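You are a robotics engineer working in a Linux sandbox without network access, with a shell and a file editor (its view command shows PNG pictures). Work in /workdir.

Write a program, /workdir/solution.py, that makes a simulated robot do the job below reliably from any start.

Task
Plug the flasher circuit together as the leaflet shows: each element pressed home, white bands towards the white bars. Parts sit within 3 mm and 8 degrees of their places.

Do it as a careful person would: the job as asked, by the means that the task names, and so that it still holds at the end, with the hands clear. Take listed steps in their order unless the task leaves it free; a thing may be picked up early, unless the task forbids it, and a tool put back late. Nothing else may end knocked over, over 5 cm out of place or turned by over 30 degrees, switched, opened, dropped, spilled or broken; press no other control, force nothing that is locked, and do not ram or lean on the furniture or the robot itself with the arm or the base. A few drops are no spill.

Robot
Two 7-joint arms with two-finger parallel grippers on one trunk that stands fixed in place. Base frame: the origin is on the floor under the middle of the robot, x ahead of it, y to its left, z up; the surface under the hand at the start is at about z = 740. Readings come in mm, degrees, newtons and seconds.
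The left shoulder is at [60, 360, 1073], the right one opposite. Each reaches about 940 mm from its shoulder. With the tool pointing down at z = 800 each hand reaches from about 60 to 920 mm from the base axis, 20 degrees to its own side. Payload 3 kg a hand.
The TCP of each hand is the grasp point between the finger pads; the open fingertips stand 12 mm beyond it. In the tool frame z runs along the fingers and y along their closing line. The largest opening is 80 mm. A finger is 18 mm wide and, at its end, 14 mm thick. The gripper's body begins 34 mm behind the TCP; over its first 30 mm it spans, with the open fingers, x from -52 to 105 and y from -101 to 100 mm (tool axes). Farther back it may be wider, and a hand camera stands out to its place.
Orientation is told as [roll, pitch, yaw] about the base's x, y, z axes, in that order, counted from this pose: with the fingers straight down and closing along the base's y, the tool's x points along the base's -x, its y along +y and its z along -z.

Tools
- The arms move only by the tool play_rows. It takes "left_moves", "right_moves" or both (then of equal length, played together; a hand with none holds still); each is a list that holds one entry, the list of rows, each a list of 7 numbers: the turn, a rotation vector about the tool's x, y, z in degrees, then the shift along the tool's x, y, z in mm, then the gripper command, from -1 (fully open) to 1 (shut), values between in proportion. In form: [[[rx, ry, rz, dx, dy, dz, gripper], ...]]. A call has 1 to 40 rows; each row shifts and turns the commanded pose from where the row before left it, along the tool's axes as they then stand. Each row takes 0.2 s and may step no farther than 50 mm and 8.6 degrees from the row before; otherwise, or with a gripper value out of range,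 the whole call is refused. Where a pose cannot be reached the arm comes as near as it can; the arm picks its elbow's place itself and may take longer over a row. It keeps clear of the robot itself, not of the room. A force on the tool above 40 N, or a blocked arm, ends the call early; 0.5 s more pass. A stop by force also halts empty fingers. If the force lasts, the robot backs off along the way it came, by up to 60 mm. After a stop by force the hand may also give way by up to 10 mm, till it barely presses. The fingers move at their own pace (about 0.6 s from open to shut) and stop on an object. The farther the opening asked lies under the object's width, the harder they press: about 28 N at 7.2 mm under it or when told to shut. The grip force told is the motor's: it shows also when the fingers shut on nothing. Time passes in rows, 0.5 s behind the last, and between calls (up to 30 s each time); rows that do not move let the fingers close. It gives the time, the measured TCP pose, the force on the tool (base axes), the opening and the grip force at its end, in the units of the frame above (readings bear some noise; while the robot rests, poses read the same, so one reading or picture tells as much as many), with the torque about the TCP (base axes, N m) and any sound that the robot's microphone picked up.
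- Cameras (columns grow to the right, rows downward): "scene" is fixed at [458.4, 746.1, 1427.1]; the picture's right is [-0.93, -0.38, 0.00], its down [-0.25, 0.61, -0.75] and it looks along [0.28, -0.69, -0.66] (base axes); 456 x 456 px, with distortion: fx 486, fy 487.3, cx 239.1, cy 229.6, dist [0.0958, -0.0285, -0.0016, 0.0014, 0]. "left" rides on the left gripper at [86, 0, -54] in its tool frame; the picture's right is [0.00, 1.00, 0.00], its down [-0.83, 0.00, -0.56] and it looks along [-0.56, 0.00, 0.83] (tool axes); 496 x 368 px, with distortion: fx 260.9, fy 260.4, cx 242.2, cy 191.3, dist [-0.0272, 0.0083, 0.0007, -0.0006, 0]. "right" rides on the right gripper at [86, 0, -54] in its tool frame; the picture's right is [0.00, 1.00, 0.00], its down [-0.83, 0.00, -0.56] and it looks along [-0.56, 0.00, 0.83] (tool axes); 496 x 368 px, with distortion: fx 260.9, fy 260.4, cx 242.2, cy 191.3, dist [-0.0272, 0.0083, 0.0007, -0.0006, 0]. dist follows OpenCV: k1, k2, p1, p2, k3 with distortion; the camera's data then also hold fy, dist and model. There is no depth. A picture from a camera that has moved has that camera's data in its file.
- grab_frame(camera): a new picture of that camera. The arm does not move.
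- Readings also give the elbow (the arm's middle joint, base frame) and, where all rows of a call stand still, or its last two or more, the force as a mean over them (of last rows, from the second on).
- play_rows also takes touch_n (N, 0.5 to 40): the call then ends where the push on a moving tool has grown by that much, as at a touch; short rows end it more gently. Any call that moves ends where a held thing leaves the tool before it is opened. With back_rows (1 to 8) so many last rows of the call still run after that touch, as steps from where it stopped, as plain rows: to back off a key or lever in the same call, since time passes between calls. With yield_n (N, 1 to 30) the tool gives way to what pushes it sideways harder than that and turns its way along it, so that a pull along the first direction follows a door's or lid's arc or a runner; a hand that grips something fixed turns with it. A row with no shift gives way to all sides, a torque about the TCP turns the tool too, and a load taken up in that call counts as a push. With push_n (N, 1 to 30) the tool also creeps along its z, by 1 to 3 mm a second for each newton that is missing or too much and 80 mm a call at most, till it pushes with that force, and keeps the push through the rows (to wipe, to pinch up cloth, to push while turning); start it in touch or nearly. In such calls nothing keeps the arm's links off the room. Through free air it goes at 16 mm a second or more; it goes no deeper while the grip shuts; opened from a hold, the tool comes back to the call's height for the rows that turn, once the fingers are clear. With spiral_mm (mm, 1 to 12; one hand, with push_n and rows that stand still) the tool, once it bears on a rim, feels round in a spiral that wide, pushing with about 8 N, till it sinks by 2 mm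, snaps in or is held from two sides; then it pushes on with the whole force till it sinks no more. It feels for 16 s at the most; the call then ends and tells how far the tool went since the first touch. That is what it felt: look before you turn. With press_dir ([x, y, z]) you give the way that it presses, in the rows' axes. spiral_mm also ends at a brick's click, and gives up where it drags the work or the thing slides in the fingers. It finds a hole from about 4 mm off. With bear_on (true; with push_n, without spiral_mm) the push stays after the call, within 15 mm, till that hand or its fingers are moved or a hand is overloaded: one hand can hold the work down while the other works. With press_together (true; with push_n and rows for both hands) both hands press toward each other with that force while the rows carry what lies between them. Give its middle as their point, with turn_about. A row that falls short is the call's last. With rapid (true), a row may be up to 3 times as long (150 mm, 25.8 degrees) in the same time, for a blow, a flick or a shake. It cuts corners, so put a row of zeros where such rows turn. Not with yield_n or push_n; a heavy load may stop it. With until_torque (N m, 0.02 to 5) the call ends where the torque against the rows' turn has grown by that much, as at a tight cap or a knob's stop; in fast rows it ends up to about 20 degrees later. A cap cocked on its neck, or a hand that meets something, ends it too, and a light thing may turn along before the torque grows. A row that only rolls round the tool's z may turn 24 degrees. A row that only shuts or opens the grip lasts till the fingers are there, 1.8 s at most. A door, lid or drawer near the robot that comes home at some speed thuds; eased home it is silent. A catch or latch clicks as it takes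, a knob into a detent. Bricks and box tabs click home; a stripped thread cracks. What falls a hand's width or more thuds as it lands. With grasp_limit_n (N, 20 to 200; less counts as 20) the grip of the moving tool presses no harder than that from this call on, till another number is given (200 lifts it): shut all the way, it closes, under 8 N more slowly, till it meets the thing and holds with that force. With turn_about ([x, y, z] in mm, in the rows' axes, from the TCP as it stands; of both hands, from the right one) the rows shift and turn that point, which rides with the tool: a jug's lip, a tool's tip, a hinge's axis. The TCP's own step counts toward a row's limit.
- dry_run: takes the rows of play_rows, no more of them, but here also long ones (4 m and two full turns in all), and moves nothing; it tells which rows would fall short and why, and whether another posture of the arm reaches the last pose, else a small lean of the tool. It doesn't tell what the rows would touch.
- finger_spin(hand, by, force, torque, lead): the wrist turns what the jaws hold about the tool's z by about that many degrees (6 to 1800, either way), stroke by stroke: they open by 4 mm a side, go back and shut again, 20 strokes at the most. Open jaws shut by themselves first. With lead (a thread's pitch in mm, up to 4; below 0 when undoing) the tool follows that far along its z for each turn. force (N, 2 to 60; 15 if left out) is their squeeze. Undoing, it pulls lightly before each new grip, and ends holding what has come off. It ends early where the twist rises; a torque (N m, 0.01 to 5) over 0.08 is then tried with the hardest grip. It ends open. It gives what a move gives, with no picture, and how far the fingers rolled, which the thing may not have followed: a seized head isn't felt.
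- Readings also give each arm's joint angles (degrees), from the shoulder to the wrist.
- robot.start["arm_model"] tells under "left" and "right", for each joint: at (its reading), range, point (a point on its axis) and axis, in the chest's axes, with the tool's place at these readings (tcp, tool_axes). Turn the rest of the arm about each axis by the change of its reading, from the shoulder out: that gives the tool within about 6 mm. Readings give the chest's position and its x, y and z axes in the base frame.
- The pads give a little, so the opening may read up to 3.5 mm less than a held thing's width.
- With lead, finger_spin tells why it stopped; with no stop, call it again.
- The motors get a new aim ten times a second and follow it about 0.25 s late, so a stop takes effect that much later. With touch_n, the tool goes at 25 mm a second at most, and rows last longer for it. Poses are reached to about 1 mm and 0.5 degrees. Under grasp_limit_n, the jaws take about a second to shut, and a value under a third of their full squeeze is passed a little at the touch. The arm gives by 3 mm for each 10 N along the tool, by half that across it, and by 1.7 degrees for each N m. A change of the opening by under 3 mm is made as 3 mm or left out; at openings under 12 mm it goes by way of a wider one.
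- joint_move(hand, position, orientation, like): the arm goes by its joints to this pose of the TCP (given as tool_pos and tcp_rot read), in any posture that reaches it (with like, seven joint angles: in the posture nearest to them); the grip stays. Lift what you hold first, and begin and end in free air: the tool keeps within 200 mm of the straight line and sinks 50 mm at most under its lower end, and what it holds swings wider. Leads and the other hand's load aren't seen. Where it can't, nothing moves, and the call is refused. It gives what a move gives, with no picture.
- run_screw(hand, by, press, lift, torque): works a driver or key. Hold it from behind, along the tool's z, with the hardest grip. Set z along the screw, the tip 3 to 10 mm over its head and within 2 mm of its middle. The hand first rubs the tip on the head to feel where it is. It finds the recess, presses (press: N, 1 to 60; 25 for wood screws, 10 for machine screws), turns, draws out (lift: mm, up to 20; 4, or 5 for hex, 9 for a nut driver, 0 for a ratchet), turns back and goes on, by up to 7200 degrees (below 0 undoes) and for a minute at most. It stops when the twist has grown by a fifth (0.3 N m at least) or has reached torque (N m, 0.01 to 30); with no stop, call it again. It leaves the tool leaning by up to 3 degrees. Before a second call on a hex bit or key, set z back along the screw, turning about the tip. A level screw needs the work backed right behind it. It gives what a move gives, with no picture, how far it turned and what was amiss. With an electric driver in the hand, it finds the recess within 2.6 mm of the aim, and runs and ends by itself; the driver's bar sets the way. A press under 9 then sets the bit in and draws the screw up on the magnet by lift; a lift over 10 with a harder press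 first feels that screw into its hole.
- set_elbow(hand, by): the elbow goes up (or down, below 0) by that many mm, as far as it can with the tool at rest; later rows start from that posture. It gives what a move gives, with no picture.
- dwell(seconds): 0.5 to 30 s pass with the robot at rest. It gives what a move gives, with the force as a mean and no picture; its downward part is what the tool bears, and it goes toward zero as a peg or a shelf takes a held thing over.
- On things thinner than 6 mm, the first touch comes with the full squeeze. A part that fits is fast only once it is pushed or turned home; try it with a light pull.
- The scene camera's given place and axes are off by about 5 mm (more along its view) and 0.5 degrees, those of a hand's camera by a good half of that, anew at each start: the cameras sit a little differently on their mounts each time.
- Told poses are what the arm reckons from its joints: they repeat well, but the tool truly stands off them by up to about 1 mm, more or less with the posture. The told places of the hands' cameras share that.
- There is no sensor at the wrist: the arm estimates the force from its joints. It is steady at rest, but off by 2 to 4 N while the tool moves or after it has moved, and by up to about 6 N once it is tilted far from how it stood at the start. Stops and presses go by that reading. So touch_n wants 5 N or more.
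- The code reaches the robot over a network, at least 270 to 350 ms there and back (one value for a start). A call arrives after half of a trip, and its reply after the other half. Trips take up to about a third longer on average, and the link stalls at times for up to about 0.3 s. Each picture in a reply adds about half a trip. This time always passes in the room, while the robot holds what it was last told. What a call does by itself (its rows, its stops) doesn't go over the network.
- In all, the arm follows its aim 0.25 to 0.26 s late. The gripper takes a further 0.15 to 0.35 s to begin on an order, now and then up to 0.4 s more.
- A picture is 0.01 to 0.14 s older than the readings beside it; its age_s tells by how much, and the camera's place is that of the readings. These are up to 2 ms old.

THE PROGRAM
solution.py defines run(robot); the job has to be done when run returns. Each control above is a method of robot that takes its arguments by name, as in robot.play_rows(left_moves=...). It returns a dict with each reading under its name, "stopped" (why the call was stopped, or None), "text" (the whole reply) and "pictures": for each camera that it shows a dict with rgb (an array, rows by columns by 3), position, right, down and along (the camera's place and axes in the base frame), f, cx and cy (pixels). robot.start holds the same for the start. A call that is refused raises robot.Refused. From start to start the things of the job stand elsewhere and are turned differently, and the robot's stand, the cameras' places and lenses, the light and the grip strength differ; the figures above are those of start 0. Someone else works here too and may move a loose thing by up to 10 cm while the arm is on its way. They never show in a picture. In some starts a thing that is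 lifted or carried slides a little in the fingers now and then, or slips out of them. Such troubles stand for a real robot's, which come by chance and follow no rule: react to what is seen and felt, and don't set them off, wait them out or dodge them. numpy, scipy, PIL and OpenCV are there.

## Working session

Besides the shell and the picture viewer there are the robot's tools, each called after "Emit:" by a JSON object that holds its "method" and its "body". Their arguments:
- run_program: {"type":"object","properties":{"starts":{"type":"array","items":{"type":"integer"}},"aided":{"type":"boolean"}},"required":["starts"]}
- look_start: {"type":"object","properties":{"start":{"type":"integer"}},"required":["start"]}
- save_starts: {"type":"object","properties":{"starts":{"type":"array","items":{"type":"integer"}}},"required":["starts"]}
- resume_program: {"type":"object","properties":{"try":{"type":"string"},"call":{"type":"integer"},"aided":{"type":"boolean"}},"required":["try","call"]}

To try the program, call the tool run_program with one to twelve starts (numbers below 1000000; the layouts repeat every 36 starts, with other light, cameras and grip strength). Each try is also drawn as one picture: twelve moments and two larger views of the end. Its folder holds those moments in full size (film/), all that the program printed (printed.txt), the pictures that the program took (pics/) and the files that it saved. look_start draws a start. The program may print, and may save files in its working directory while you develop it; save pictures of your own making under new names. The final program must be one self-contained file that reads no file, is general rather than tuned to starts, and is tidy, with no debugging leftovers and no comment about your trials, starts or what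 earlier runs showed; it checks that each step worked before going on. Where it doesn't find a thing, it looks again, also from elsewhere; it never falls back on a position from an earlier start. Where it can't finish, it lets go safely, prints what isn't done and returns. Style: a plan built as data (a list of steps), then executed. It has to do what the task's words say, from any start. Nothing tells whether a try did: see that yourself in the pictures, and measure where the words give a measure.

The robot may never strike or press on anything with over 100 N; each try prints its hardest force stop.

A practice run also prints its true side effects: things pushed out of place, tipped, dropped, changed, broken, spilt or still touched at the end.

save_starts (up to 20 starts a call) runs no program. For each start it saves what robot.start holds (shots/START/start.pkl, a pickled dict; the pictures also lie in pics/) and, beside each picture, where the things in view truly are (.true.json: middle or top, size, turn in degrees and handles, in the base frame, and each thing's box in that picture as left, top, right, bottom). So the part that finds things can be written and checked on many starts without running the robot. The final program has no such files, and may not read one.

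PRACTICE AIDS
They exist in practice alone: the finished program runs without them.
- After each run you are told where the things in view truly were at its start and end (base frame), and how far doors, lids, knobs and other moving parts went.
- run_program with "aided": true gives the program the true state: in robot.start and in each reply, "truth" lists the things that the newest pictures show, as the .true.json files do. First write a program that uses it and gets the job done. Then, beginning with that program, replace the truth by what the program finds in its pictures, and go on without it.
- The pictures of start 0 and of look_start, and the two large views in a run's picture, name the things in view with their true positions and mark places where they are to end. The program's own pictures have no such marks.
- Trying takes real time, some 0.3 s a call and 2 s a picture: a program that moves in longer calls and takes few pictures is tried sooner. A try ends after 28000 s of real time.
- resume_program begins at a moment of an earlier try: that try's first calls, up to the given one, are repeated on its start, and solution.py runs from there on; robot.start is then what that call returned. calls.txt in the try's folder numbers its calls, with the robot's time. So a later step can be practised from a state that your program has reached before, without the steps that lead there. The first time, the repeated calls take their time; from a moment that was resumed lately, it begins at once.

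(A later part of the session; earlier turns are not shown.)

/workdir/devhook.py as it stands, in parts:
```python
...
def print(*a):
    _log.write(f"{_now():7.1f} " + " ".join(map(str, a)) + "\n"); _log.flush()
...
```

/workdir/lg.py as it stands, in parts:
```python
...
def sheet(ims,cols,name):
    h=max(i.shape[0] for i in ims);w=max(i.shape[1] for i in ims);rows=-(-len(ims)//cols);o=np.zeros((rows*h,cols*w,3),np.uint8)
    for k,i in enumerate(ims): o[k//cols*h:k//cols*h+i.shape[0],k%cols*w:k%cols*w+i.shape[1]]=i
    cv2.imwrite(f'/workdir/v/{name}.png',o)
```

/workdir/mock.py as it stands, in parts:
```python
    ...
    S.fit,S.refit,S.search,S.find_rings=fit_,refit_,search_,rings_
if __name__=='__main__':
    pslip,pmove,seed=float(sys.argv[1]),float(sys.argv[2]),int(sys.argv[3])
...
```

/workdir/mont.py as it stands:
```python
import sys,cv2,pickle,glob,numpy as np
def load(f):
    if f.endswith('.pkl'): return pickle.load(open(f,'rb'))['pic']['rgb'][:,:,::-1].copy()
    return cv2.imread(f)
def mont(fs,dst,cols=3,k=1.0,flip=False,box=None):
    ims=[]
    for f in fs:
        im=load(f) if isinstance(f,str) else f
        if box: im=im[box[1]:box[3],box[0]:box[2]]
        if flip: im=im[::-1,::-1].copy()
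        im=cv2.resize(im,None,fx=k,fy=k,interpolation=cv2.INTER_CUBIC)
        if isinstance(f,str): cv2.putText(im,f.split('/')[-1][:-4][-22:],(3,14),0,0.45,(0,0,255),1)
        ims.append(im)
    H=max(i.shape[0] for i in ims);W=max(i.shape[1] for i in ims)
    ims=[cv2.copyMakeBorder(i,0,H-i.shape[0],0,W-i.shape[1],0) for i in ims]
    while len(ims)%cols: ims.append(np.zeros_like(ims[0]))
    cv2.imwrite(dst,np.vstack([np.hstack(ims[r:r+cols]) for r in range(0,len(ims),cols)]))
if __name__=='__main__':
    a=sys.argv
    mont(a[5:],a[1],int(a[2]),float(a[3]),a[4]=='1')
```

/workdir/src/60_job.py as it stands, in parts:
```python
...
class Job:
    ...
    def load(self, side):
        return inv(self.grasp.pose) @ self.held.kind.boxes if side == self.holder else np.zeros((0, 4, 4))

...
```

```bash
cd /workdir; cat src/40_plan.py
```

```text
# ---------------------------------------------------------------- grasps

@dataclass(eq=False)
class Grasp:
    """The tool's pose in an element's frame. A rough grasp serves only to carry it to the free table."""
    pose: np.ndarray
    width: float
    flaw: float = 0.0
    rough: bool = False
    family: tuple = ()


def tool_axes(closing, approach):
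    return np.array([np.cross(closing, approach), closing, approach]).T


@cache
def grasps_for(kind):
    """The firm ways to hold this kind: by its ends or by its sides."""
    half, out = kind.half, []
    pad = np.stack(np.meshgrid(np.arange(-8.5, 9), [0.0], np.arange(-9.5, 12)), -1).reshape(-1, 3)
    ways = [*product((0, 1), range(0, 360, 15), (1, -1), [0]), *product([1], (15, 30, 330, 345), (1, -1), [4.5])]
    for axis, angle, sign, height in ways:
        closing = np.eye(3)[axis]
        approach = turn(closing, angle)[:3, :3] @ -Z
        for back in np.arange(0, abs(approach) @ half + 7, 1.5):
            G = pose(tool_axes(sign * closing, approach), height * Z - back * approach)
            area = (abs(apply(G, pad)) <= half).all(1).sum()
            if area >= 80 and clearance(G[None], PALM, kind.boxes)[0] > 2:
                flaw = 4 * max(0, 1 - area / 230) ** 2 + 0.01 * back
                out.append(Grasp(G, 2 * half[axis], flaw, family=(axis, angle, sign, height)))
    return out


@cache
def skin(kind):
    """Points all over an element, and the area that each stands for."""
    pins = [box((x - 1.8, x + 1.8), 1.8, (-kind.half[2] - PIN, -kind.half[2])) for x in kind.pins]
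    points, areas = [], []
    for shape in [kind.body, *pins, *kind.boxes[2:]]:
        size = 2 * np.diag(shape)[:3]
        grid = np.array(list(product(*[np.linspace(-1, 1, 2 + int(s / 3)) for s in size])))
        grid = grid[abs(grid).max(1) == 1]
        points.append(apply(shape, grid))
        areas.append(np.full(len(grid), 2 * size @ np.roll(size, 1) / len(grid)))
    return np.float32(np.vstack(points)), np.float32(np.concatenate(areas))


def pinches(kind, poses):
    """For any tool poses in an element's frame: how wide it is between the fingers, and how poorly they would hold it."""
    points, areas = skin(kind)
    x, y, z = np.moveaxis(apply(np.float32(inv(poses)), points), -1, 0)
    swept, padded = (abs(x) < 10.3) & (z < 13.3), (abs(x) < 8) & (z < 10.5) & (z > -10)
    reaches, touches, flaws = [], [], 0
    for out in (y, -y):
        reaches.append(np.where(swept, out, -20).max(1))
        weight = padded * areas * np.exp(np.minimum(out - reaches[-1][:, None], 0) / 1.5)
        area = weight.sum(1) + 1
        touches.append(np.c_[(weight * x).sum(1), (weight * z).sum(1)] / area[:, None])
        flaws = flaws + 60 / area + np.clip(touches[-1][:, 1] - 5, 0, None) / 4
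    slant = norm(touches[0] - touches[1]) / np.maximum(reaches[0] + reaches[1], 5)
    flaws = flaws + (slant / 0.25) ** 2 + ((reaches[0] - reaches[1]) / 8) ** 2 + np.clip(-26 - z.min(1), 0, None)
    return 2 * np.clip(np.maximum(*reaches), 3, 36), flaws


def best_of_families(grasps, costs):
    """The indices of each family's cheapest grasp, cheapest first."""
    order = [k for k in np.argsort(costs) if np.isfinite(costs[k])]
    return sorted({grasps[k].family: k for k in order[::-1]}.values(), key=lambda k: costs[k])


def stacked(grasps):
    return (np.array([g.pose for g in grasps]).reshape(-1, 4, 4),
            np.array([g.width for g in grasps]), np.array([g.flaw for g in grasps]))


def tilt(poses):
    return np.degrees(np.arccos(np.clip(-poses[..., 2, 2], -1, 1)))


# ---------------------------------------------------------------- planning

def aimed(target, distance, rpy):
    """The tool pose, so oriented, whose camera looks at the target from this distance."""
    camera = tool_pose((0, 0, 0), rpy) @ MOUNT
    return tool_pose(target - distance * camera[:3, 2] - camera[:3, 3], rpy)


@dataclass(eq=False)
class Option:
    """A way to hold an element at one pose: which hand, how, in what posture and opening, at what cost."""
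    cost: float
    side: str
    grasp: Grasp
    pose: np.ndarray
    q: np.ndarray
    opening: float


class Planner:
    PASS, LAY = 2.0, 7.0

    def __init__(self, chains, board, origin=None):
        """The origin is where the board stood at first, if it has been shifted since."""
        self.chains, self.board, self.origin, self.tried = chains, board, board if origin is None else origin, []
        self.fixed = np.array([(board if name in ("mat", "board", "rail") else self.origin) @ shape
                               for name, shape in SURROUNDINGS])

    def repetition(self, tools):
        """How much picks at these tool poses resemble the ones that have led nowhere."""
        return sum(2.5 * np.exp(((tools[..., :3, :3] * tool[:3, :3]).sum((-1, -2)) - 3) / 0.15)
                   * (norm((tools - tool)[..., :3, 3]) < 40) for tool in self.tried)

    def options(self, side, grasps, poses, obstacles, least=1.5, plays=(10, 5)):
        """Which of these grasps work on an element at these poses (one, or one each), with room to open."""
        G, widths, flaws = stacked(grasps)
        poses = np.broadcast_to(poses, G.shape)
        tools, chain = poses @ G, self.chains[side]
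        costs, openings = np.full(len(G), np.inf), widths.copy()
        floors, walls = self.fixed[:2], np.r_[self.fixed[2:], obstacles]
        live = np.flatnonzero(tilt(tools) < 62)
        live = live[clearance(tools[live], gripper(widths[live] + plays[0]), floors, 3.0) >= 0.8 * least]
        for play in plays:
            room = clearance(tools[live], bite(widths[live] + play), walls, 6.0)
            cost = np.where(room >= least, flaws[live] + (1 - room / 6) ** 2 + 0.1 * (plays[0] - play), np.inf)
            openings[live] = np.where(cost < costs[live], widths[live] + play, openings[live])
            costs[live] = np.minimum(costs[live], cost)
        live = np.array(best_of_families(grasps, costs), int)
        if not len(live):
            return []
        q, strain = chain.solve(tools[live])
        for goal in (tools[live] @ shift(0, 0, -STROKE), shift(0, 0, STROKE) @ tools[live]):
            strain[~chain.follow(q, goal)[1]] = np.inf
        strain[chain.room(q, self.fixed) < 8] = np.inf
        across = np.maximum(-OUTWARD[side] * tools[live, 1, 3] - 100, 0)
        costs = costs[live] + 1.5 * strain + (tilt(tools[live]) / 60) ** 2 + np.where(across > 200, np.inf, (across / 120) ** 2)
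        return sorted((Option(c, side, grasps[k], poses[k], posture, openings[k])
                       for c, k, posture in zip(costs, live, q) if np.isfinite(c)), key=lambda option: option.cost)

    def picks(self, part, obstacles):
        return [option for side in SIDES for option in self.options(side, grasps_for(part.kind), part.pose, obstacles)]

    def makeshifts(self, side, part, obstacles):
        """Rough picks, from a random search, for an element that leaves no room for a firm one."""
        chain, solids, back = self.chains[side], np.r_[self.fixed, obstacles], inv(part.pose)
        if chain.overreach(pose(DOWN, part.at)[None])[0] > 110:
            return []

        def score(tools):
            widths, flaws = pinches(part.kind, back @ tools)
            room = clearance(tools, bite(widths + 5), solids, 5.0)
            return -(flaws + 2 * (1 - room / 5).clip(0, 1) ** 2 + 2 * (2 - room).clip(0) + (tilt(tools) / 50) ** 4
                     + 0.3 * chain.overreach(tools).clip(0) + self.repetition(tools))

        rng, herds, count = np.random.default_rng(len(self.tried)), 8, 1600
        yaws = (np.arange(count) // (count // herds) + rng.random(count)) * 360 / herds
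        tools = np.tile(np.eye(4), (count, 1, 1))
        tools[:, :3, :3] = Rotation.from_euler("zxy", np.c_[yaws, rng.normal(0, 18, (count, 2))], degrees=True).as_matrix() @ DOWN
        tools[:, :3, 3] = part.at + rng.normal(0, 3, (count, 3)) + 6 * Z
        tools, _ = evolve(score, tools.reshape(herds, -1, 4, 4),
                          zip(np.geomspace(4, 0.4, 14), np.geomspace(12, 1.2, 14)), 50, rng)
        grasps = [Grasp(G, width, flaw, True, (k,))
                  for k, (G, width, flaw) in enumerate(zip(back @ tools, *pinches(part.kind, back @ tools))) if flaw < 12]
        return self.options(side, grasps, part.pose, obstacles, 0.6)

    def seats(self, kind, place):
        """The poses that an element may have in its place."""
        seat = self.board @ place @ shift(0, 0, kind.half[2])
        return [seat] if kind.banded else [seat, seat @ turn(Z, 180)]

    def plugs(self, side, kind, place, grasps, obstacles, least=2.0):
        firm = [g for g in grasps if not g.rough]
        out = [option for seat in self.seats(kind, place) for option in self.options(side, firm, seat, obstacles, least, (9, 6))]
        for option in out:
            option.cost += (tilt(option.pose @ option.grasp.pose) / 45) ** 2 + 1.5 * (abs(option.grasp.pose[0, 1]) > 0.5)
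        return sorted(out, key=lambda option: option.cost)

    def free_spots(self, parts):
        """Places on the bare table before the mat that both hands reach, best first."""
        front = apply(self.board, -150 * X)[0]
        spots = np.array([(x, y, self.board[2, 3] + TABLE) for x in np.arange(400, front - 55, 20) for y in range(-160, 161, 20)])
        room = np.min([norm((spots - part.at)[:, :2]) for part in parts] + [np.full(len(spots), 140)], 0)
        costs = (1 - room / 140) ** 2 * 6 + ((spots[:, 0] - 450) / 100) ** 2 + (spots[:, 1] / 200) ** 2
        return spots[np.argsort(costs)]

    def lays(self, side, kind, grasp, spot, obstacles, found=None):
        """Ways to lay a held element on its side at the spot; a rough hold may also set it down as it was found, or anyhow."""
        rests = [turn(X, 90), turn(X, -90)]
        if grasp.rough:
            rests += [pose(DOWN @ grasp.pose[:3, :3].T)] + ([] if found is None else [pose(found[:3, :3])])
        poses = np.array([turn(Z, yaw) @ rest for rest in rests for yaw in range(0, 360, 30)])
        heights = 0.8 - lowest(poses, kind.boxes)
        drops = np.maximum(1.5 - lowest(poses @ grasp.pose, gripper(grasp.width + 14)) - heights, 0) * grasp.rough
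        poses[:, :3, 3] = spot + np.outer(heights + drops, Z)
        copies = [replace(grasp, family=(k,)) for k in range(len(poses))]
        out = self.options(side, copies, poses, obstacles, 0.5, (14, 8))
        for option in out:
            option.cost += 3 * abs(option.pose[2, [0, 2]]).sum() + 0.2 * option.pose[0, 0] ** 2 + drops[option.grasp.family]
            option.grasp = grasp
        return sorted(out, key=lambda option: option.cost)

    def lookouts(self, side, point, distance, obstacles, count):
        """Tool poses and postures that show this point from directions that differ, and their cost."""
        chain, solids = self.chains[side], np.r_[self.fixed, obstacles]
        tools = np.array([aimed(point, distance + more, (0, pitch, yaw))
                          for more in (0, 50) for pitch in (-15, 0, 20) for yaw in range(-135, 136, 27)])
        q, strain = chain.solve(tools)
        eyes, spots = (tools @ MOUNT)[:, :3, 3], point + 7 * CORNERS + 4 * Z
        hidden = np.array([(cast(eye, unit(spots - eye), solids)[0] < norm(point - eye) - 22).mean() for eye in eyes])
        costs = strain + 4 * hidden + norm(eyes - point) / 100 + np.maximum(-OUTWARD[side] * tools[:, 1, 3] - 100, 0) / 60
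        costs[(clearance(tools, gripper(80.0), solids, 25.0) < 20) | (chain.room(q, self.fixed) < 25)] = np.inf
        chosen, total = [], 0.0
        for _ in range(count):
            k = costs.argmin()
            total += min(costs[k], 9)
            if np.isfinite(costs[k]):
                chosen.append((tools[k], q[k]))
                costs = costs + 3 * np.exp(-(norm(unit(eyes - point) - unit(eyes[k] - point)) / 0.45) ** 2)
        return total, sorted(chosen, key=lambda lookout: lookout[1][6])

    @staticmethod
    def takers(giver, grasps):
        """For each of these grasps: how far its hand stays from the giver's while they change over."""
        G, widths, _ = stacked(grasps)
        taker = np.concatenate([gripper(widths + 10, STROKE), fingers(widths)], -3)
        return clearance(G, taker, giver.pose @ np.r_[gripper(giver.width + 8, STROKE), fingers(giver.width)], 10.0)

    def meeting(self, side, giver, taker, obstacles):
        """Where over the table one hand can give an element to the other: its pose and both postures."""
        a, b = -giver.pose[:3, 2], -taker.pose[:3, 2]
        apart = unit(a - b) * OUTWARD[side]
        up = unit(a + b + 0.01 * giver.pose[:3, 0])
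        up = unit(up - apart * (up @ apart))
        level = pose(np.array([np.cross(apart, up), apart, up]))
        x = np.clip(self.board[0, 3] - 190, 450, 500)
        poses = np.array([shift(x, 0, self.board[2, 3] + height) @ turn(Z, yaw) @ turn(X, roll) @ turn(Y, pitch) @ level
                          for height in (90, 140) for yaw in (-30, 0, 30)
                          for roll in (-20, 0, 20) for pitch in (-70, -40, -10, 20)])
        costs, postures = (poses[:, 2, 3] - self.board[2, 3]) / 200, []
        solids = np.r_[self.fixed, obstacles]
        for hand, grasp in ((side, giver), (OTHER[side], taker)):
            chain, tools = self.chains[hand], poses @ grasp.pose
            q, strain = chain.solve(tools)
            strain[~chain.follow(q, tools @ shift(0, 0, -STROKE - 20))[1]] = np.inf
            strain[(clearance(tools, gripper(grasp.width + 10, STROKE), solids, 25.0) < 20)
                   | (chain.room(q, self.fixed) < 30)] = np.inf
            costs += strain
            postures.append(q)
        best = (costs := costs + self.crowding(side, *postures)).argmin()
        return (poses[best], postures[0][best], postures[1][best]) if np.isfinite(costs[best]) else None

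    def crowding(self, side, q, other_q, least=30):
        """The cost of this arm and the other standing in these postures at once."""
        (one, radii), (two, _) = self.chains[side].balls(q), self.chains[OTHER[side]].balls(other_q)
        apart = (norm(one[:, :, None] - two[:, None]) - radii[:, None] - radii).min((1, 2))
        return np.where(apart < least, np.inf, np.maximum(1 - apart / (least + 50), 0))

    def straddle(self, part):
        """How far off a rail's middle an element's pins reach across it, where they may clamp it; infinite if they don't."""
        place = inv(self.board) @ part.pose
        x, y, z = apply(place, (2 - PIN - part.kind.half[2]) * Z)
        across = abs(place[1, 0]) > 0.985 and z < RAIL_TOP and RAIL_ENDS[0] < x < RAIL_ENDS[1]
        return abs(y - np.array(RAILS)).min() if across else np.inf

    def shoves(self, part):
        """Ways for the fingers, astride a rail, to push an element off its near end: the hand, its poses, its postures."""
        (x, y, _), ways = apply(inv(self.board), part.at), []
        for side, yaw, lean in product(SIDES, (0, 180), (0, 4, 8)):
            hand = turn(Y, -lean) @ shift(9, 0, 12) @ turn(Z, yaw) @ pose(DOWN)
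            tools = np.array([self.board @ shift(at + part.kind.half[1], y, MAT + 4) @ hand
                              for at in np.linspace(x + 6, RAIL_ENDS[0] - 28, 20)])
            q, strain = self.chains[side].solve(tools)
            if np.isfinite(strain).all() and clearance(tools, gripper(FORK), self.fixed).min() > 2:
                ways.append((strain.max() + (OUTWARD[side] * y < 0) + lean / 10, side, tools, q))
        return [way[1:] for way in sorted(ways, key=lambda way: way[0])]

    def steadier(self, side, tools, postures, obstacles):
        """Where the other hand can press the mat down, near these poses of this hand but clear of them, or None."""
        chain = self.chains[OTHER[side]]
        spots = [shift(x, y, MAT + 3) for x in (-138, -122, -80, -40, 0, 40, 80, 122, 150) for y in np.arange(-315, 316, 15)]
        hands = [turn(X, OUTWARD[side] * lean) @ turn(Y, -back) @ shift(0, 0, 12) @ turn(Z, yaw) @ pose(DOWN)
                 for lean, back, yaw in product((15, 30), (0, 20), range(0, 360, 45))]
        stays = (self.board @ np.array(spots)[:, None] @ np.array(hands)).reshape(-1, 4, 4)
        stays = stays[norm(stays[:, None, :3, 3] - tools[:, :3, 3]).min(1) < 260]
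        hand, busy = gripper(0.0, STROKE), (tools[:, None] @ gripper(40.0, STROKE)).reshape(-1, 4, 4)
        for shape, solids, least in ((hand, self.fixed[2:], 4), (hand, obstacles, 6),
                                     (PALM, self.fixed[:2], 6), (hand, busy, 30)):
            stays = stays[clearance(stays, shape, solids, least + 1.0) > least]
        if not len(stays):
            return None
        ready, costs = chain.solve(stays @ shift(0, 0, -STROKE))
        costs += norm(stays[:, None, :3, 3] - tools[:, :3, 3]).min(1) ** 2 / 80 ** 2
        costs += np.max([self.crowding(OTHER[side], ready, q[None], 65) for q in postures], 0)
        costs[~chain.follow(ready, stays)[1]] = np.inf
        return stays[costs.argmin()] if np.isfinite(costs.min()) else None


class Errand:
    """Works out the cheapest way to bring an element of one kind from a hand into one place."""

    def __init__(self, planner, kind, place, parts):
        self.planner, self.kind, self.place = planner, kind, place
        self.obstacles, self.spot = boxes_of(parts), planner.free_spots(parts)[0]
        firm = grasps_for(kind)
        self.plugs = {side: [] if place is None else planner.plugs(side, kind, place, firm, self.obstacles) for side in SIDES}
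        rests, table = [shift(0, 0, kind.half[1]) @ turn(X, roll) for roll in (90, -90)], [box(500, 500, (-50, 0))]
        laying = [g for g in firm if g.family[0] == 0 and
                  any(tilt(r @ g.pose) < 46 and clearance((r @ g.pose)[None], gripper(g.width), table)[0] > 2 for r in rests)]
        self.layers, others = ([grasps[k] for k in best_of_families(grasps, stacked(grasps)[2])] for grasps in (laying, firm))
        self.go_betweens, self.sequels = list(dict.fromkeys(self.layers + others)), {}

    def direct(self, side, grasp):
        if self.place is None:
            return []
        return [(option.cost, [("plug", option)])
                for option in self.planner.plugs(side, self.kind, self.place, [grasp], self.obstacles, 1.0)[:1]]

    def passed(self, side, grasp):
        """By way of the other hand."""
        plugs = self.plugs[OTHER[side]]
        room = self.planner.takers(grasp, [option.grasp for option in plugs])
        return [(Planner.PASS + option.cost + (1 - r / 10) ** 2, [("pass", option.grasp), ("plug", option)])
                for option, r in zip(plugs, room) if r >= 2]

    def laid(self, side, grasp, found):
        """By way of the free table, which is of little use to what already lies flat there."""
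        idle = found is not None and abs(found[2, 1]) > 0.99 and norm(found[:3, 3] - self.spot) < 25
        return [(Planner.LAY + 0.3 * option.cost + 4 * idle, [("lay", option)])
                for option in self.planner.lays(side, self.kind, grasp, self.spot, self.obstacles, found)[:1]]

    def roundabout(self, side, grasp):
        """By way of the other hand, which gives it back or lays it down."""
        out, other = [], OTHER[side]
        for taker, room in zip(self.go_betweens, self.planner.takers(grasp, self.go_betweens)):
            if room >= 2:
                if (other, taker) not in self.sequels:
                    self.sequels[other, taker] = (self.passed(other, taker)
                                                  or (self.laid(other, taker, None) if taker in self.layers else []))
                out += [(cost + Planner.PASS + taker.flaw + (1 - room / 10) ** 2, [("pass", taker)] + moves)
                        for cost, moves in self.sequels[other, taker]]
        return out

    def onward(self, side, grasp, found=None, limit=np.inf):
        """The cost and the moves from holding the element so; no moves if there is no way under the limit."""
        ways = [(limit, [])]
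        if not grasp.rough:
            ways += self.direct(side, grasp) + self.passed(side, grasp)
        if min(cost for cost, _ in ways) > Planner.LAY:
            ways += self.laid(side, grasp, found)
        if min(cost for cost, _ in ways) > Planner.LAY + 2 and not grasp.rough:
            ways += self.roundabout(side, grasp)
        return min(ways, key=lambda way: way[0])

    def route(self, part):
        """The cost and the moves for a lying element; grasps like the ones tried before cost more."""
        best = np.inf, []
        for rough in (False, True):
            picks = ([pick for side in SIDES for pick in self.planner.makeshifts(side, part, self.obstacles)] if rough
                     else self.planner.picks(part, self.obstacles))
            for pick in picks:
                pick.cost += self.planner.repetition(pick.pose @ pick.grasp.pose)
            for pick in sorted(picks, key=lambda option: option.cost)[:40]:
                if pick.cost < best[0]:
                    cost, moves = self.onward(pick.side, pick.grasp, part.pose, best[0] - pick.cost)
                    if moves:
                        best = pick.cost + cost, [("pick", pick)] + moves
            if best[0] < Planner.LAY + 4:
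                break
        return best
```

```bash
cd /workdir; sed -n 75,135p runs/036_start177/calls.txt | cut -c1-200; ls runs/036_start177; cat dev.py lg.py
```

```text
75 162.1 s joint_move
76 163.8 s play_rows
77 169.2 s joint_move
78 169.5 s grab_frame
79 170.1 s grab_frame
80 171.6 s play_rows
81 174.2 s play_rows
82 175.7 s play_rows
83 176.9 s play_rows
84 178.4 s play_rows
85 182.1 s joint_move
86 186.1 s joint_move
87 186.5 s grab_frame
88 188.2 s play_rows
89 189.3 s play_rows
90 195.7 s play_rows
91 197.1 s play_rows
92 199.3 s play_rows
93 199.6 s grab_frame
94 202.2 s play_rows
95 207.1 s joint_move
96 207.4 s grab_frame
97 211.1 s play_rows
98 212.6 s play_rows
99 213.8 s play_rows
100 215.6 s play_rows
101 217.1 s joint_move
102 220.9 s joint_move
103 226.0 s joint_move
104 226.4 s grab_frame
105 230.9 s joint_move
106 231.2 s grab_frame
107 235.4 s joint_move
108 235.8 s grab_frame
109 244.6 s joint_move
110 245.0 s grab_frame
111 248.3 s joint_move
112 248.6 s grab_frame
113 253.7 s joint_move
114 254.1 s grab_frame
115 256.4 s play_rows
116 259.1 s joint_move
117 259.5 s grab_frame
118 261.4 s joint_move
119 261.7 s grab_frame
120 264.6 s joint_move
121 264.9 s grab_frame
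122 267.8 s joint_move
123 268.1 s grab_frame
124 270.7 s joint_move
125 271.1 s grab_frame
126 273.6 s joint_move
127 273.9 s grab_frame
128 275.7 s joint_move
129 276.0 s grab_frame
130 278.9 s joint_move
131 279.2 s grab_frame
132 282.8 s joint_move
133 283.1 s grab_frame
134 285.6 s joint_move
135 286.0 s grab_frame
calls.txt
film
film.png
pics
printed.txt
solution.py
import glob,pickle,time,os,sys
for _f in sorted(glob.glob('/workdir/src/*.py')): exec(compile(open(_f).read(),_f,'exec'))
np.set_printoptions(precision=2,suppress=True,linewidth=200)
def dataset(s,tags=('over','cal','survey')):
    f=sorted(glob.glob(f'/workdir/runs/*_start{s}/data.pkl'))[-1]
    d=pickle.load(open(f,'rb'));st=d['start'];shots=[]
    for n in d['snaps'][:-1]:
        h=n['cam'];v=View(n['pic'])
        off=View(st['pictures'][h]).camera[:3,3]-(tool_pose(st[h+'_tool_pos'],st[h+'_tcp_rot'])@MOUNT)[:3,3]
        v.tool=shift(-off)@v.camera@inv(MOUNT);v.tag=n['tag'];v.side=h;shots.append((h,v))
    cf=f.replace('data.pkl','cal.pkl')
    if not os.path.exists(cf):
        B=find_board([v for h,v in shots[:2]])
        pickle.dump(calibrate([x for x in shots if x[1].tag!='survey'],B),open(cf,'wb'))
    B,M,A=pickle.load(open(cf,'rb'))
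    for h,v in shots: v.tool=shift(A[h])@v.tool;v.camera=v.tool@M[h];v.hands=v.tool@fingers(80.)
    return B,[v for h,v in shots if v.tag in tags],all_truth(d),st
def ortho(views,plane,xr,yr,k=2,grid=0,med=True):
    xs=np.arange(xr[1],xr[0],-1/k);ys=np.arange(yr[1],yr[0],-1/k)
    P=apply(plane,np.stack(np.meshgrid(xs,ys,[0.],indexing='ij'),-1)[:,:,0]);st=[]
    for v in views:
        px=v.project(P);im=sample(v.rgb,px,cv2.INTER_CUBIC).astype(np.float32);im[~v.inside(px)]=np.nan;st.append(im)
    import warnings;warnings.simplefilter('ignore')
    im=np.nan_to_num(np.nanmedian(st,0)).astype(np.uint8)[:,:,::-1].copy()
    if grid:
        o=im.copy()
        for x in range(int(np.ceil(xr[0]/grid))*grid,int(xr[1]),grid):
            u=int(round((xr[1]-x)*k));cv2.line(o,(0,u),(9999,u),(0,255,0),1)
        for y in range(int(np.ceil(yr[0]/grid))*grid,int(yr[1]),grid):
            u=int(round((yr[1]-y)*k));cv2.line(o,(u,0),(u,9999),(0,255,0),1)
        im=cv2.addWeighted(im,.8,o,.2,0)
        for x in range(int(np.ceil(xr[0]/grid))*grid,int(xr[1]),grid): cv2.putText(im,str(x),(0,int(round((xr[1]-x)*k))-1),0,.33,(0,0,255),1)
        for y in range(int(np.ceil(yr[0]/grid))*grid,int(yr[1]),grid): cv2.putText(im,str(y),(int(round((yr[1]-y)*k))+1,10),0,.33,(0,0,255),1)
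    return im
_C=np.array([[i,j,k] for i in(-1,1) for j in(-1,1) for k in(-1,1)],float)
_E=[(a,b) for a in range(8) for b in range(a) if abs(_C[a]-_C[b]).sum()==2]
def wire(v,boxes,centre=None,half=60,k=4,col=(0,255,0),rgb=None,text=None):
    "boxes: (pose, half sizes)"
    im=(v.rgb if rgb is None else rgb)[:,:,::-1]
    if centre is None: o=np.zeros(2);im=cv2.resize(im,None,fx=k,fy=k,interpolation=cv2.INTER_CUBIC)
    else:
        o=np.round(v.project(np.array(centre,float)))-half
        M=np.array([[k,0,-o[0]*k+(k-1)/2],[0,k,-o[1]*k+(k-1)/2]],float);im=cv2.warpAffine(np.ascontiguousarray(im),M,(int(2*half*k),int(2*half*k)),flags=cv2.INTER_CUBIC)
    raw=im.copy()
    for T in boxes:
        c=apply(inv(T),v.camera[:3,3]);h=np.ones(3)
        for a,b in _E:
            ax=[i for i in range(3) if _C[a][i]==_C[b][i]]
            if not any(c[i]*_C[a][i]>h[i] for i in ax): continue
            P=apply(T,np.linspace(_C[a]*h,_C[b]*h,12))
            if ((P-v.camera[:3,3])@v.camera[:3,2]).min()<10: continue
            p=(v.project(P)-o)*k+(k-1)/2
            cv2.polylines(im,[np.round(p*16).astype(np.int32)],False,col,1,cv2.LINE_AA,4)
    im=cv2.addWeighted(im,.55,raw,.45,0)[::-1,::-1].copy()
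    if text: cv2.putText(im,text,(2,11),0,.4,(0,0,255),1)
    return im
def bx(B,x,y,z):
    return B@shift(np.mean(x),np.mean(y),np.mean(z)),[abs(x[1]-x[0])/2,abs(y[1]-y[0])/2,abs(z[1]-z[0])/2]
from mont import mont
def best_views(V,p,n=4,border=25):
    c=[v for v in V if v.inside(v.project(p),border) and (v.project(p)[1]<270 or 150<v.project(p)[0]<340)]
    return sorted(c,key=lambda v:norm(v.camera[:3,3]-p))[:n]
STARTS=sorted(int(f.split('start')[1].split('/')[0]) for f in glob.glob('/workdir/runs/*/data.pkl'))
TN={'supply':'supply','fuse':'fuse','key':'key','diode':'diode','small':'yellow resistor','large':'orange resistor','red':'red lamp','green':'green lamp','capacitor':'capacitor','transistor':'transistor','link':'link'}
def kind_of(t):
    n=TN.get(t['name'].split()[0]);return next((k for k in KINDS if k.name==n),None)

def all_truth(d):
    out=[]
    for n in d['snaps'][::-1]+[d['start']]:
        for t in n['truth']:
            if kind_of(t) and not any(t['name']==o['name'] and norm(np.subtract(t['centre'],o['centre']))<20 for o in out): out.append(t)
    return out
from dev import *
class Log:
    def __init__(s,run):
        s.views={};s.fits=[];f=open(f'/workdir/runs/{run}/log.pkl','rb');s.png={};s.raw={}
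        while True:
            try: r=pickle.load(f)
            except EOFError: break
            if r[1]=='view': s.raw[r[2]]=dict(r[3],t=r[0]);s.png[r[2]]=r[4]
            elif r[1]=='cal':
                s.board,s.mounts,s.offsets=r[2:5]
                for i,t,c in r[5]: s.raw[i].update(tool=t,camera=c)
            else: s.fits.append(r)
        if not hasattr(s,'board'):
            cf=f'/workdir/runs/{run}/cal2.pkl'
            def raw(i):
                v=View.__new__(View);vars(v).update(s.raw[i]);v.rgb=cv2.imdecode(np.frombuffer(s.png[i],np.uint8),1);return v
            if not os.path.exists(cf): pickle.dump(calibrate([(s.raw[i]['side'],raw(i)) for i in (1,2,3,4,5,6,7,16,17,18,19,20)],find_board([raw(1),raw(2)])),open(cf,'wb'))
            s.board,s.mounts,s.offsets=pickle.load(open(cf,'rb'))
            for i in range(1,29): r=s.raw[i];r['tool']=shift(s.offsets[r['side']])@r['tool'];r['camera']=r['tool']@s.mounts[r['side']]
    def v(s,i):
        if i not in s.views:
            v=View.__new__(View);vars(v).update(s.raw[i]);v.rgb=cv2.imdecode(np.frombuffer(s.png[i],np.uint8),1);even_out(v,s.board);s.views[i]=v
        return s.views[i]
    def of(s,i): return [r for r in s.fits if i in r[2]]
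def kind_of(n): return next(k for k in KINDS if k.name==n)
def show(L,i,half=None,k=2,boxes=True,centre=None):
    v=L.v(i);R=L.of(i);bs=[]
    if R:
        r=R[-1];T=r[-3];bs=list(T@kind_of(r[3]).boxes[:1]);centre=T[:3,3] if centre is None else centre
    return wire(v,bs if boxes else [],centre if half else None,half or 60,k,text=f'{i} t{v.t:.0f}')
def sheet(ims,cols,name):
    h=max(i.shape[0] for i in ims);w=max(i.shape[1] for i in ims);rows=-(-len(ims)//cols);o=np.zeros((rows*h,cols*w,3),np.uint8)
    for k,i in enumerate(ims): o[k//cols*h:k//cols*h+i.shape[0],k%cols*w:k%cols*w+i.shape[1]]=i
    cv2.imwrite(f'/workdir/v/{name}.png',o)
```

```bash
cd /workdir; export OMP_NUM_THREADS=1; cat > t177.py <<'E'
from lg import *
import json
D='runs/036_start177/pics/'
def pic(n):
    f=glob.glob(f'{D}{n:03d}_*.png')[0]
    j=json.load(open(f[:-4]+'.json'))
    return cv2.imread(f),j,f
if __name__=='__main__':
    ims=[]
    for n in (87,93,96,104,106,108,110,112,114,117,119,121):
        im,j,f=pic(n);im=im[::-1,::-1].copy();cv2.putText(im,f.split('/')[-1],(2,14),0,.5,(0,0,255),1);ims.append(im)
    print(j)
    sheet(ims,3,'a')
E
python t177.py; sed -n 150,274p src/10_base.py
```

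```text
        self.tool = chest @ pose(Rotation.from_matrix(np.array(model["tool_axes"]).T).as_matrix(), model["tcp"])
        self.cross = np.array([np.cross(np.eye(3), a) for a in self.axes])
        self.sense = np.sign(self.axes[0, 2])

    def forward(self, q):
        """Tool poses, joint axes and joint places."""
        rot, at, axes, points = np.tile(np.eye(3), (len(q), 1, 1)), np.zeros((len(q), 3)), [], []
        for j, K in enumerate(self.cross):
            angle = (q[:, j] - self.zero[j])[:, None, None]
            points.append(rot @ self.points[j] + at)
            axes.append(rot @ self.axes[j])
            rot = rot @ (np.eye(3) + np.sin(angle) * K + (1 - np.cos(angle)) * (K @ K))
            at = points[-1] - rot @ self.points[j]
        T = np.tile(np.eye(4), (len(q), 1, 1))
        T[:, :3, :3], T[:, :3, 3] = rot, at
        return T @ self.tool, np.stack(axes, 1), np.stack(points, 1)

    def follow(self, q, goals, rounds=8, ease=0.0):
        """Goes from postures q to the goals by least joint motion; ease relaxes the elbow too."""
        low, high = self.low + np.radians([4, 4, 4, 27, 4, 6, 4]), self.high - np.radians([4, 4, 4, 16, 4, 4, 4])
        for k in range(rounds + 1):
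            T, axes, points = self.forward(q)
            spin = Rotation.from_matrix(goals[:, :3, :3] @ T[:, :3, :3].swapaxes(1, 2)).as_rotvec()
            error = np.c_[(goals[:, :3, 3] - T[:, :3, 3]) / 300, spin]
            if k == rounds:
                return q, norm(error) < 0.002
            J = np.concatenate([np.cross(axes, T[:, None, :3, 3] - points) / 300, axes], 2)
            pull = np.zeros_like(q)
            if k < rounds - 6:
                edge = np.clip(low + 0.35 - q, 0, None) - np.clip(q - high + 0.35, 0, None)
                pull = ease * (2 * edge * [1, 1, 1, 0, 1, 1, 1] - q * [0, 0, 0.6, 0, 0.1, 0, 0])
            want = error - np.einsum("nji,nj->ni", J, pull)
            gain = np.linalg.solve(J.swapaxes(1, 2) @ J + 1e-4 * np.eye(6), want[..., None])
            step = (J @ gain)[..., 0] + pull
            step /= np.maximum(1, abs(step).max(1, keepdims=True) / 0.35)
            q = np.clip(q + step, low, high)

    def solve(self, goals):
        """An easy posture for each goal, and its strain (inf where it is out of reach)."""
        goals = np.asarray(goals).reshape(-1, 4, 4)
        if not len(goals):
            return np.zeros((0, 7)), np.zeros(0)
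        out = goals[:, :3, 3] - 150 * goals[:, :3, 2] - self.points[0]
        q = np.tile(np.radians([0.0, 25, 0, 110, 0, 55, 0]), (len(goals), 1))
        q[:, 0] = self.sense * np.arctan2(out[:, 1], out[:, 0])
        rest = self.forward(q)[0][:, :3, :3].swapaxes(1, 2) @ goals[:, :3, :3]
        q[:, 6] = np.arctan2(rest[:, 1, 0] - rest[:, 0, 1], rest[:, 0, 0] + rest[:, 1, 1])
        q[:, 6] *= np.sign(self.axes[6] @ self.tool[:3, 2])
        middle = (self.low[6] + self.high[6]) / 2
        q[:, 6] = (q[:, 6] - middle + np.pi) % (2 * np.pi) - np.pi + middle
        other = q.copy()
        other[:, 6] -= 2 * np.pi * np.sign(q[:, 6] - middle)
        q, reached = self.follow(np.clip(np.r_[q, other], self.low, self.high), np.r_[goals, goals], 30, 0.5)
        strain = np.where(reached, self.strain(q), np.inf).reshape(2, -1)
        best = strain.argmin(0) * len(goals) + np.arange(len(goals))
        return q[best], strain.ravel()[best]

    def overreach(self, tools):
        """By about how much the arm is too short for these tool poses, whatever its last joint's range."""
        upper, lower = norm(np.diff(self.points[[0, 3, 5]], axis=0))
        behind = (self.tool[:3, 3] - self.points[5]) @ self.tool[:3, 2]
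        beside = norm(np.cross(self.tool[:3, 3] - self.points[5], self.tool[:3, 2]))
        out = tools[:, :3, 3] - behind * tools[:, :3, 2] - self.points[0]
        return np.hypot((out * tools[:, :3, 2]).sum(1), norm(np.cross(out, tools[:, :3, 2])) - beside) - (upper + lower - 4)

    def balls(self, q):
        """Balls (middles and radii) that fill the arm from the elbow to the flange."""
        T, _, points = self.forward(q)
        forearm = [points[:, 3] + share * (points[:, 5] - points[:, 3]) for share in (0, 0.25, 0.5, 0.75, 1)]
        wrist = [T[:, :3, 3] - back * T[:, :3, 2] for back in (215, 170, 125)]
        return np.stack(forearm + wrist, 1), np.array([80, 70, 70, 75, 65, 58, 58, 55])

    def room(self, q, obstacles):
        """How far the arm stays from these boxes in each posture."""
        middles, radii = self.balls(q)
        half = norm(obstacles[:, :3, :3].swapaxes(1, 2))
        local = apply(inv(obstacles), middles.reshape(-1, 3)) * half[:, None]
        return (norm(np.maximum(abs(local) - half[:, None], 0)).min(0).reshape(middles.shape[:2]) - radii).min(1)

    def strain(self, q):
        room = np.degrees(np.minimum(q - self.low - np.radians([0, 0, 0, 24, 0, 0, 0]), self.high - q))
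        return (np.clip(1 - room / 30, 0, None) ** 2).sum(1) + 0.1 * q[:, 2] ** 2


# ---------------------------------------------------------------- pictures

MOUNT = pose(np.array([[0, 1, 0], [-0.8276, 0, -0.5613], [-0.5613, 0, 0.8276]]).T, (86, 0, -54))


class View:
    """A picture, freed of distortion, with the camera's pose as told and as calibrated."""

    def __init__(self, picture):
        self.focal = np.array([picture["f"], picture.get("fy", picture["f"])], float)
        self.centre = np.array([picture["cx"], picture["cy"]], float)
        self.size = np.array(np.shape(picture["rgb"])[1::-1])
        K = np.r_[np.c_[np.diag(self.focal), self.centre], [Z]]
        maps = cv2.initUndistortRectifyMap(K, np.array(picture.get("dist", np.zeros(5)), float), None, K,
                                           tuple(map(int, self.size)), cv2.CV_32FC1)
        self.rgb = cv2.remap(np.ascontiguousarray(picture["rgb"], np.uint8), *maps, cv2.INTER_CUBIC,
                             borderMode=cv2.BORDER_REPLICATE)
        self.camera = pose(np.array([picture[k] for k in ("right", "down", "along")]).T, picture["position"])
        self.tool = None
        self.hands = np.zeros((0, 4, 4))

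    def project(self, points, camera=None):
        camera = self.camera if camera is None else camera
        local = (points - camera[:3, 3]) @ camera[:3, :3]
        return local[..., :2] / np.maximum(local[..., 2:], 1.0) * self.focal + self.centre

    def rays(self, pixels):
        flat = (pixels - self.centre) / self.focal
        return unit(flat @ self.camera[:3, :2].T + self.camera[:3, 2])

    def inside(self, pixels, border=2):
        return ((pixels >= border) & (pixels <= self.size - 1 - border)).all(-1)


def sample(image, pixels, mode=cv2.INTER_LINEAR):
    """The image's values at pixel places of any shape."""
    flat = pixels.reshape(-1, 2).astype(np.float32)
    count = len(flat)
    flat = np.r_[flat, np.zeros((-count % 512, 2), np.float32)].reshape(-1, 512, 2)
    values = cv2.remap(image, flat, None, mode, borderMode=cv2.BORDER_REPLICATE)
    return values.reshape(-1, *image.shape[2:])[:count].reshape(pixels.shape[:-1] + image.shape[2:])Traceback (most recent call last):
  File "/workdir/t177.py", line 11, in <module>
    im,j,f=pic(n);im=im[::-1,::-1].copy();cv2.putText(im,f.split('/')[-1],(2,14),0,.5,(0,0,255),1);ims.append(im)
           ~~~^^^
  File "/workdir/t177.py", line 5, in pic
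    f=glob.glob(f'{D}{n:03d}_*.png')[0]
      ~~~~~~~~~~~~~~~~~~~~~~~~~~~~~~^^^
IndexError: list index out of range
```

View /workdir/v/a.png

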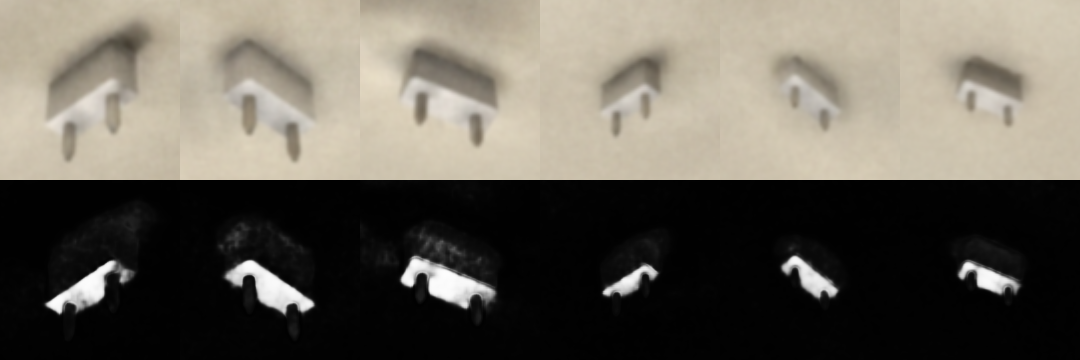

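```bash
cd /workdir; export OMP_NUM_THREADS=1; ls runs/036_start177/pics | grep png | sed -n 25,100p | tr '\n' ' '; sed -n 60,76p runs/036_start177/calls.txt; cat src/50_arms.py
```

```text
057_right.png 060_right.png 062_right.png 065_right.png 067_right.png 070_right.png 072_right.png 076_left.png 079_left.png 081_left.png 087_right.png 098_right.png 099_left.png 1002_right.png 1005_right.png 1009_right.png 1011_right.png 1014_right.png 1019_left.png 1027_left.png 1034_left.png 1037_right.png 1049_right.png 1050_left.png 1059_left.png 1066_left.png 1069_left.png 1080_left.png 1085_right.png 108_left.png 1096_right.png 1097_left.png 1106_left.png 1112_left.png 1116_right.png 1127_right.png 1132_right.png 1142_right.png 1143_left.png 1152_left.png 1158_left.png 1161_left.png 1163_left.png 1165_left.png 1169_right.png 116_left.png 1171_right.png 1173_right.png 1175_right.png 1177_right.png 1180_right.png 1182_right.png 1184_right.png 1186_right.png 1188_right.png 1190_right.png 1192_right.png 1194_right.png 1196_right.png 1198_right.png 119_left.png 1201_left.png 1203_left.png 1205_left.png 1207_left.png 1209_left.png 1211_left.png 1213_left.png 1215_left.png 1217_left.png 1219_left.png 1222_right.png 1224_right.png 1226_right.png 1228_right.png 1230_right.png 60 117.0 s joint_move
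61 117.4 s grab_frame
62 120.4 s joint_move
63 120.7 s grab_frame
64 124.4 s joint_move
65 124.8 s grab_frame
66 140.2 s play_rows
67 143.4 s joint_move
68 148.8 s joint_move
69 149.2 s grab_frame
70 152.8 s play_rows
71 154.3 s play_rows
72 155.6 s play_rows
73 157.2 s play_rows
74 160.8 s joint_move
75 162.1 s joint_move
76 163.8 s play_rows


# ---------------------------------------------------------------- moving the arms

class Arms:
    """The robot's controls, in calibrated poses."""
    DETOURS = ((0, 0), (60, 0), (0, 60), (60, 60), (130, 0), (0, 130), (130, 130))

    def __init__(self, robot):
        self.robot, self.state = robot, robot.start
        self.chains = {side: Chain(robot.start, side) for side in SIDES}
        self.aims = {side: self.told(side) for side in SIDES}
        self.openings = dict.fromkeys(SIDES, 80.0)
        self.mounts, self.offsets = dict.fromkeys(SIDES, MOUNT), dict.fromkeys(SIDES, np.zeros(3))
        self.lens_shifts = {side: robot.start["pictures"][side]["position"] - (self.told(side) @ MOUNT)[:3, 3] for side in SIDES}

    def told(self, side):
        return tool_pose(self.state[side + "_tool_pos"], self.state[side + "_tcp_rot"])

    def tool(self, side):
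        return shift(self.offsets[side]) @ self.told(side)

    def joints(self, side):
        return np.radians(self.state[side + "_joint angles"])

    def gap(self, side):
        return self.state[side + "_finger_gap"]

    def force(self, side):
        return np.array(self.state[side + "_wrist_force"])

    def hand(self, side):
        return self.tool(side) @ gripper(self.gap(side))

    def look(self, side):
        view = View(self.robot.grab_frame(camera=side)["pictures"][side])
        view.tool = shift(self.offsets[side] - self.lens_shifts[side]) @ view.camera @ inv(MOUNT)
        view.camera = view.tool @ self.mounts[side]
        view.hands = np.r_[view.tool @ fingers(self.gap(side)), self.hand(OTHER[side])]
        return view

    def play(self, side, steps, **options):
        """Plays rows (shift, then turn) in whole tenths; tells why they were stopped, if they were."""
        steps = np.diff(np.cumsum(steps, 0).round(1), axis=0, prepend=0).round(1)
        rows = [[*map(float, step[3:]), *map(float, step[:3]), 1 - self.openings[side] / 40] for step in steps]
        try:
            self.state = self.robot.play_rows(**{side + "_moves": [rows]}, **options)
        except self.robot.Refused as refusal:
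            raise Trouble(f"the {side} arm refused its rows: {refusal}") from None
        for step in steps:
            self.aims[side] = self.aims[side] @ nudge(step)
        if self.state["stopped"] or "push_n" in options or not within(self.aims[side], self.told(side), 6, 4):
            self.aims[side] = self.told(side)
        return self.state["stopped"]

    def glide(self, side, *goals, pace=25.0, **options):
        """Goes straight from goal to goal, at so many mm a row; tells why it was stopped, if it was."""
        steps, at = [], self.aims[side]
        for goal in goals:
            whole = difference(at, shift(-self.offsets[side]) @ goal)
            count = int(max(norm(whole[:3]) / pace, norm(whole[3:]) / 6)) + 1
            poses = [at @ nudge(whole * k / count) for k in range(count + 1)]
            steps += [difference(a, b) for a, b in zip(poses, poses[1:])]
            at = poses[-1]
        for first in range(0, len(steps), 40):
            if self.play(side, steps[first:first + 40], **options):
                break
        return self.state["stopped"]

    def creep(self, side, way, rows, **options):
        """Shifts the hand evenly by this vector, in so many rows."""
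        return self.play(side, np.tile(np.r_[way @ self.told(side)[:3, :3] / rows, 0, 0, 0], (rows, 1)), **options)

    def grip(self, side, opening):
        """Brings the fingers to this opening, or shuts them; gives the gap then read."""
        if opening and 1 < abs(opening - self.gap(side)) < 3.5:
            self.grip(side, opening + (8 if opening < 72 else -8))
        if not opening or abs(opening - self.gap(side)) > 1:
            self.openings[side] = float(opening)
            self.play(side, [np.zeros(6)])
        return self.gap(side)

    def swing(self, side, goal, q, splits=3):
        """Goes by the joints, in shorter legs if the robot finds no way for the whole; tells whether it got there."""
        aim = shift(-self.offsets[side]) @ goal
        rpy = Rotation.from_matrix(aim[:3, :3] @ DOWN).as_euler("xyz", degrees=True)
        try:
            self.state = self.robot.joint_move(hand=side, position=aim[:3, 3].tolist(), orientation=rpy.tolist(),
                                               like=np.degrees(q).tolist())
        except self.robot.Refused:
            if not splits:
                return False
            halfway = (self.joints(side) + q) / 2
            return (self.swing(side, self.chains[side].forward(halfway[None])[0][0], halfway, splits - 1)
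                    and self.swing(side, goal, q, splits - 1))
        self.aims[side] = self.told(side) if self.state["stopped"] else aim
        if self.state["stopped"]:
            raise Trouble(f"the {side} arm was stopped on its way: {self.state['stopped']}")
        return True

    def passable(self, side, start, end, shape, solids, margin):
        """Do the hand's shape and the arm stay clear between these postures, without swinging wide?"""
        chain, q = self.chains[side], np.linspace(start, end, 40)
        tools = chain.forward(q)[0]
        at = tools[:, :3, 3]
        way = np.cumsum(np.r_[0, norm(np.diff(apply(tools, 60 * np.eye(3)), axis=0)).max(1)])
        if norm(np.cross(at - at[0], unit(at[-1] - at[0]))).max() > 220:
            return False
        return all((room >= np.minimum(margin, np.minimum(room[0] + 0.1 * way, room[-1] + 0.1 * (way[-1] - way))) - 2).all()
                   for room in (clearance(tools, shape, solids, margin), chain.room(q, solids)))

    def raised(self, side, tool, q, height):
        """A pose and posture above these, and nearer to the shoulder if the arm is stretched; none if out of reach."""
        chain = self.chains[side]
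        inward = chain.points[0] - tool[:3, 3]
        tool = shift(height * (Z + 0.5 * unit(inward * [1, 1, 0]) * (norm(inward) > 650))) @ tool
        q, reached = chain.follow(q[None], tool[None])
        return [(tool, q[0])] if height and reached[0] else []

    def travel(self, side, goal, q, solids, load=()):
        """Goes to this pose and posture through free air, by way of higher poses where need be."""
        if within(self.tool(side), goal, 1.5, 1):
            return
        shape, refusals = np.r_[gripper(self.gap(side)), np.reshape(load, (-1, 4, 4))], 0
        hubs = np.array([tool_pose((500, y * OUTWARD[side], z), (0, 0, 0)) for y, z in ((200, 940), (330, 1040))])
        middles = [[]] + [[hub] for hub in zip(hubs, self.chains[side].solve(hubs)[0])]
        for margin, middle, (up, down) in product((25.0, 8.0), middles, self.DETOURS):
            route = (self.raised(side, self.tool(side), self.joints(side), up) + middle
                     + self.raised(side, goal, q, down) + [(goal, q)])
            postures = [self.joints(side)] + [posture for _, posture in route]
            if refusals < 3 and all(self.passable(side, a, b, shape, solids, margin) for a, b in zip(postures, postures[1:])):
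                if all(self.swing(side, *leg) for leg in route):
                    return
                refusals += 1
        raise Trouble(f"no clear way for the {side} arm")
```

```bash
cd /workdir; export OMP_NUM_THREADS=1; ls runs/036_start177/pics | grep png | sort -n | sed -n 25,100p | tr '\n' ' '; grep grab runs/036_start177/calls.txt | sed -n 25,100p | cut -d' ' -f1,2 | tr '\n' ';'; sed -i 's/for n in (87.*/for n in [n for n in NS if n>=108][:15]:/; s/^def pic/NS=sorted(int(f.split("\/")[-1].split("_")[0]) for f in glob.glob(D+"*.png"))\ndef pic/' t177.py; python t177.py
```

```text
057_right.png 060_right.png 062_right.png 065_right.png 067_right.png 070_right.png 072_right.png 076_left.png 079_left.png 081_left.png 087_right.png 098_right.png 099_left.png 108_left.png 116_left.png 119_left.png 129_left.png 131_left.png 133_left.png 136_left.png 138_left.png 140_left.png 144_left.png 146_left.png 148_left.png 150_left.png 152_left.png 155_left.png 157_left.png 159_left.png 161_left.png 163_left.png 168_right.png 170_right.png 172_right.png 174_right.png 177_right.png 179_right.png 181_right.png 183_right.png 185_right.png 187_right.png 190_right.png 192_right.png 194_right.png 196_right.png 198_right.png 201_right.png 203_right.png 205_right.png 207_right.png 210_right.png 212_right.png 214_right.png 216_right.png 218_right.png 220_right.png 223_right.png 225_right.png 227_right.png 229_right.png 231_right.png 233_right.png 236_right.png 238_right.png 240_right.png 243_left.png 246_left.png 248_left.png 250_left.png 252_left.png 254_left.png 256_left.png 258_left.png 260_left.png 263_left.png 52 79.4;54 82.2;56 84.6;58 87.7;61 117.4;63 120.7;65 124.8;69 149.2;78 169.5;79 170.1;87 186.5;93 199.6;96 207.4;104 226.4;106 231.2;108 235.8;110 245.0;112 248.6;114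 254.1;117 259.5;119 261.7;121 264.9;123 268.1;125 271.1;127 273.9;129 276.0;131 279.2;133 283.1;135 286.0;139 294.7;141 297.5;143 301.4;145 304.6;147 307.6;149 310.5;151 312.6;153 315.8;155 319.7;157 322.6;159 332.9;161 336.0;163 338.8;165 347.0;167 350.0;169 352.8;171 362.1;173 365.0;175 367.1;177 371.3;179 373.8;181 376.9;183 385.3;185 387.9;187 390.2;189 395.5;191 398.4;193 400.4;195 407.7;197 410.5;199 413.6;201 425.5;203 433.9;205 436.7;208 446.0;210 448.8;212 452.0;214 456.0;216 458.9;218 461.8;220 464.7;222 467.9;224 471.9;226 474.7;229 482.8;231 485.6;233 489.5;{'position': [458.0, 334.1, 1002.8], 'right': [-0.0019, 1.0, -0.0017], 'down': [0.9866, 0.0023, 0.1632], 'along': [0.1632, -0.0014, -0.9866], 'f': 260.9, 'cx': 242.2, 'cy': 191.3, 'fy': 260.4, 'dist': [-0.0272, 0.0083, 0.0007, -0.0006, 0], 'model': 'radial', 'age_s': 0.042}
```

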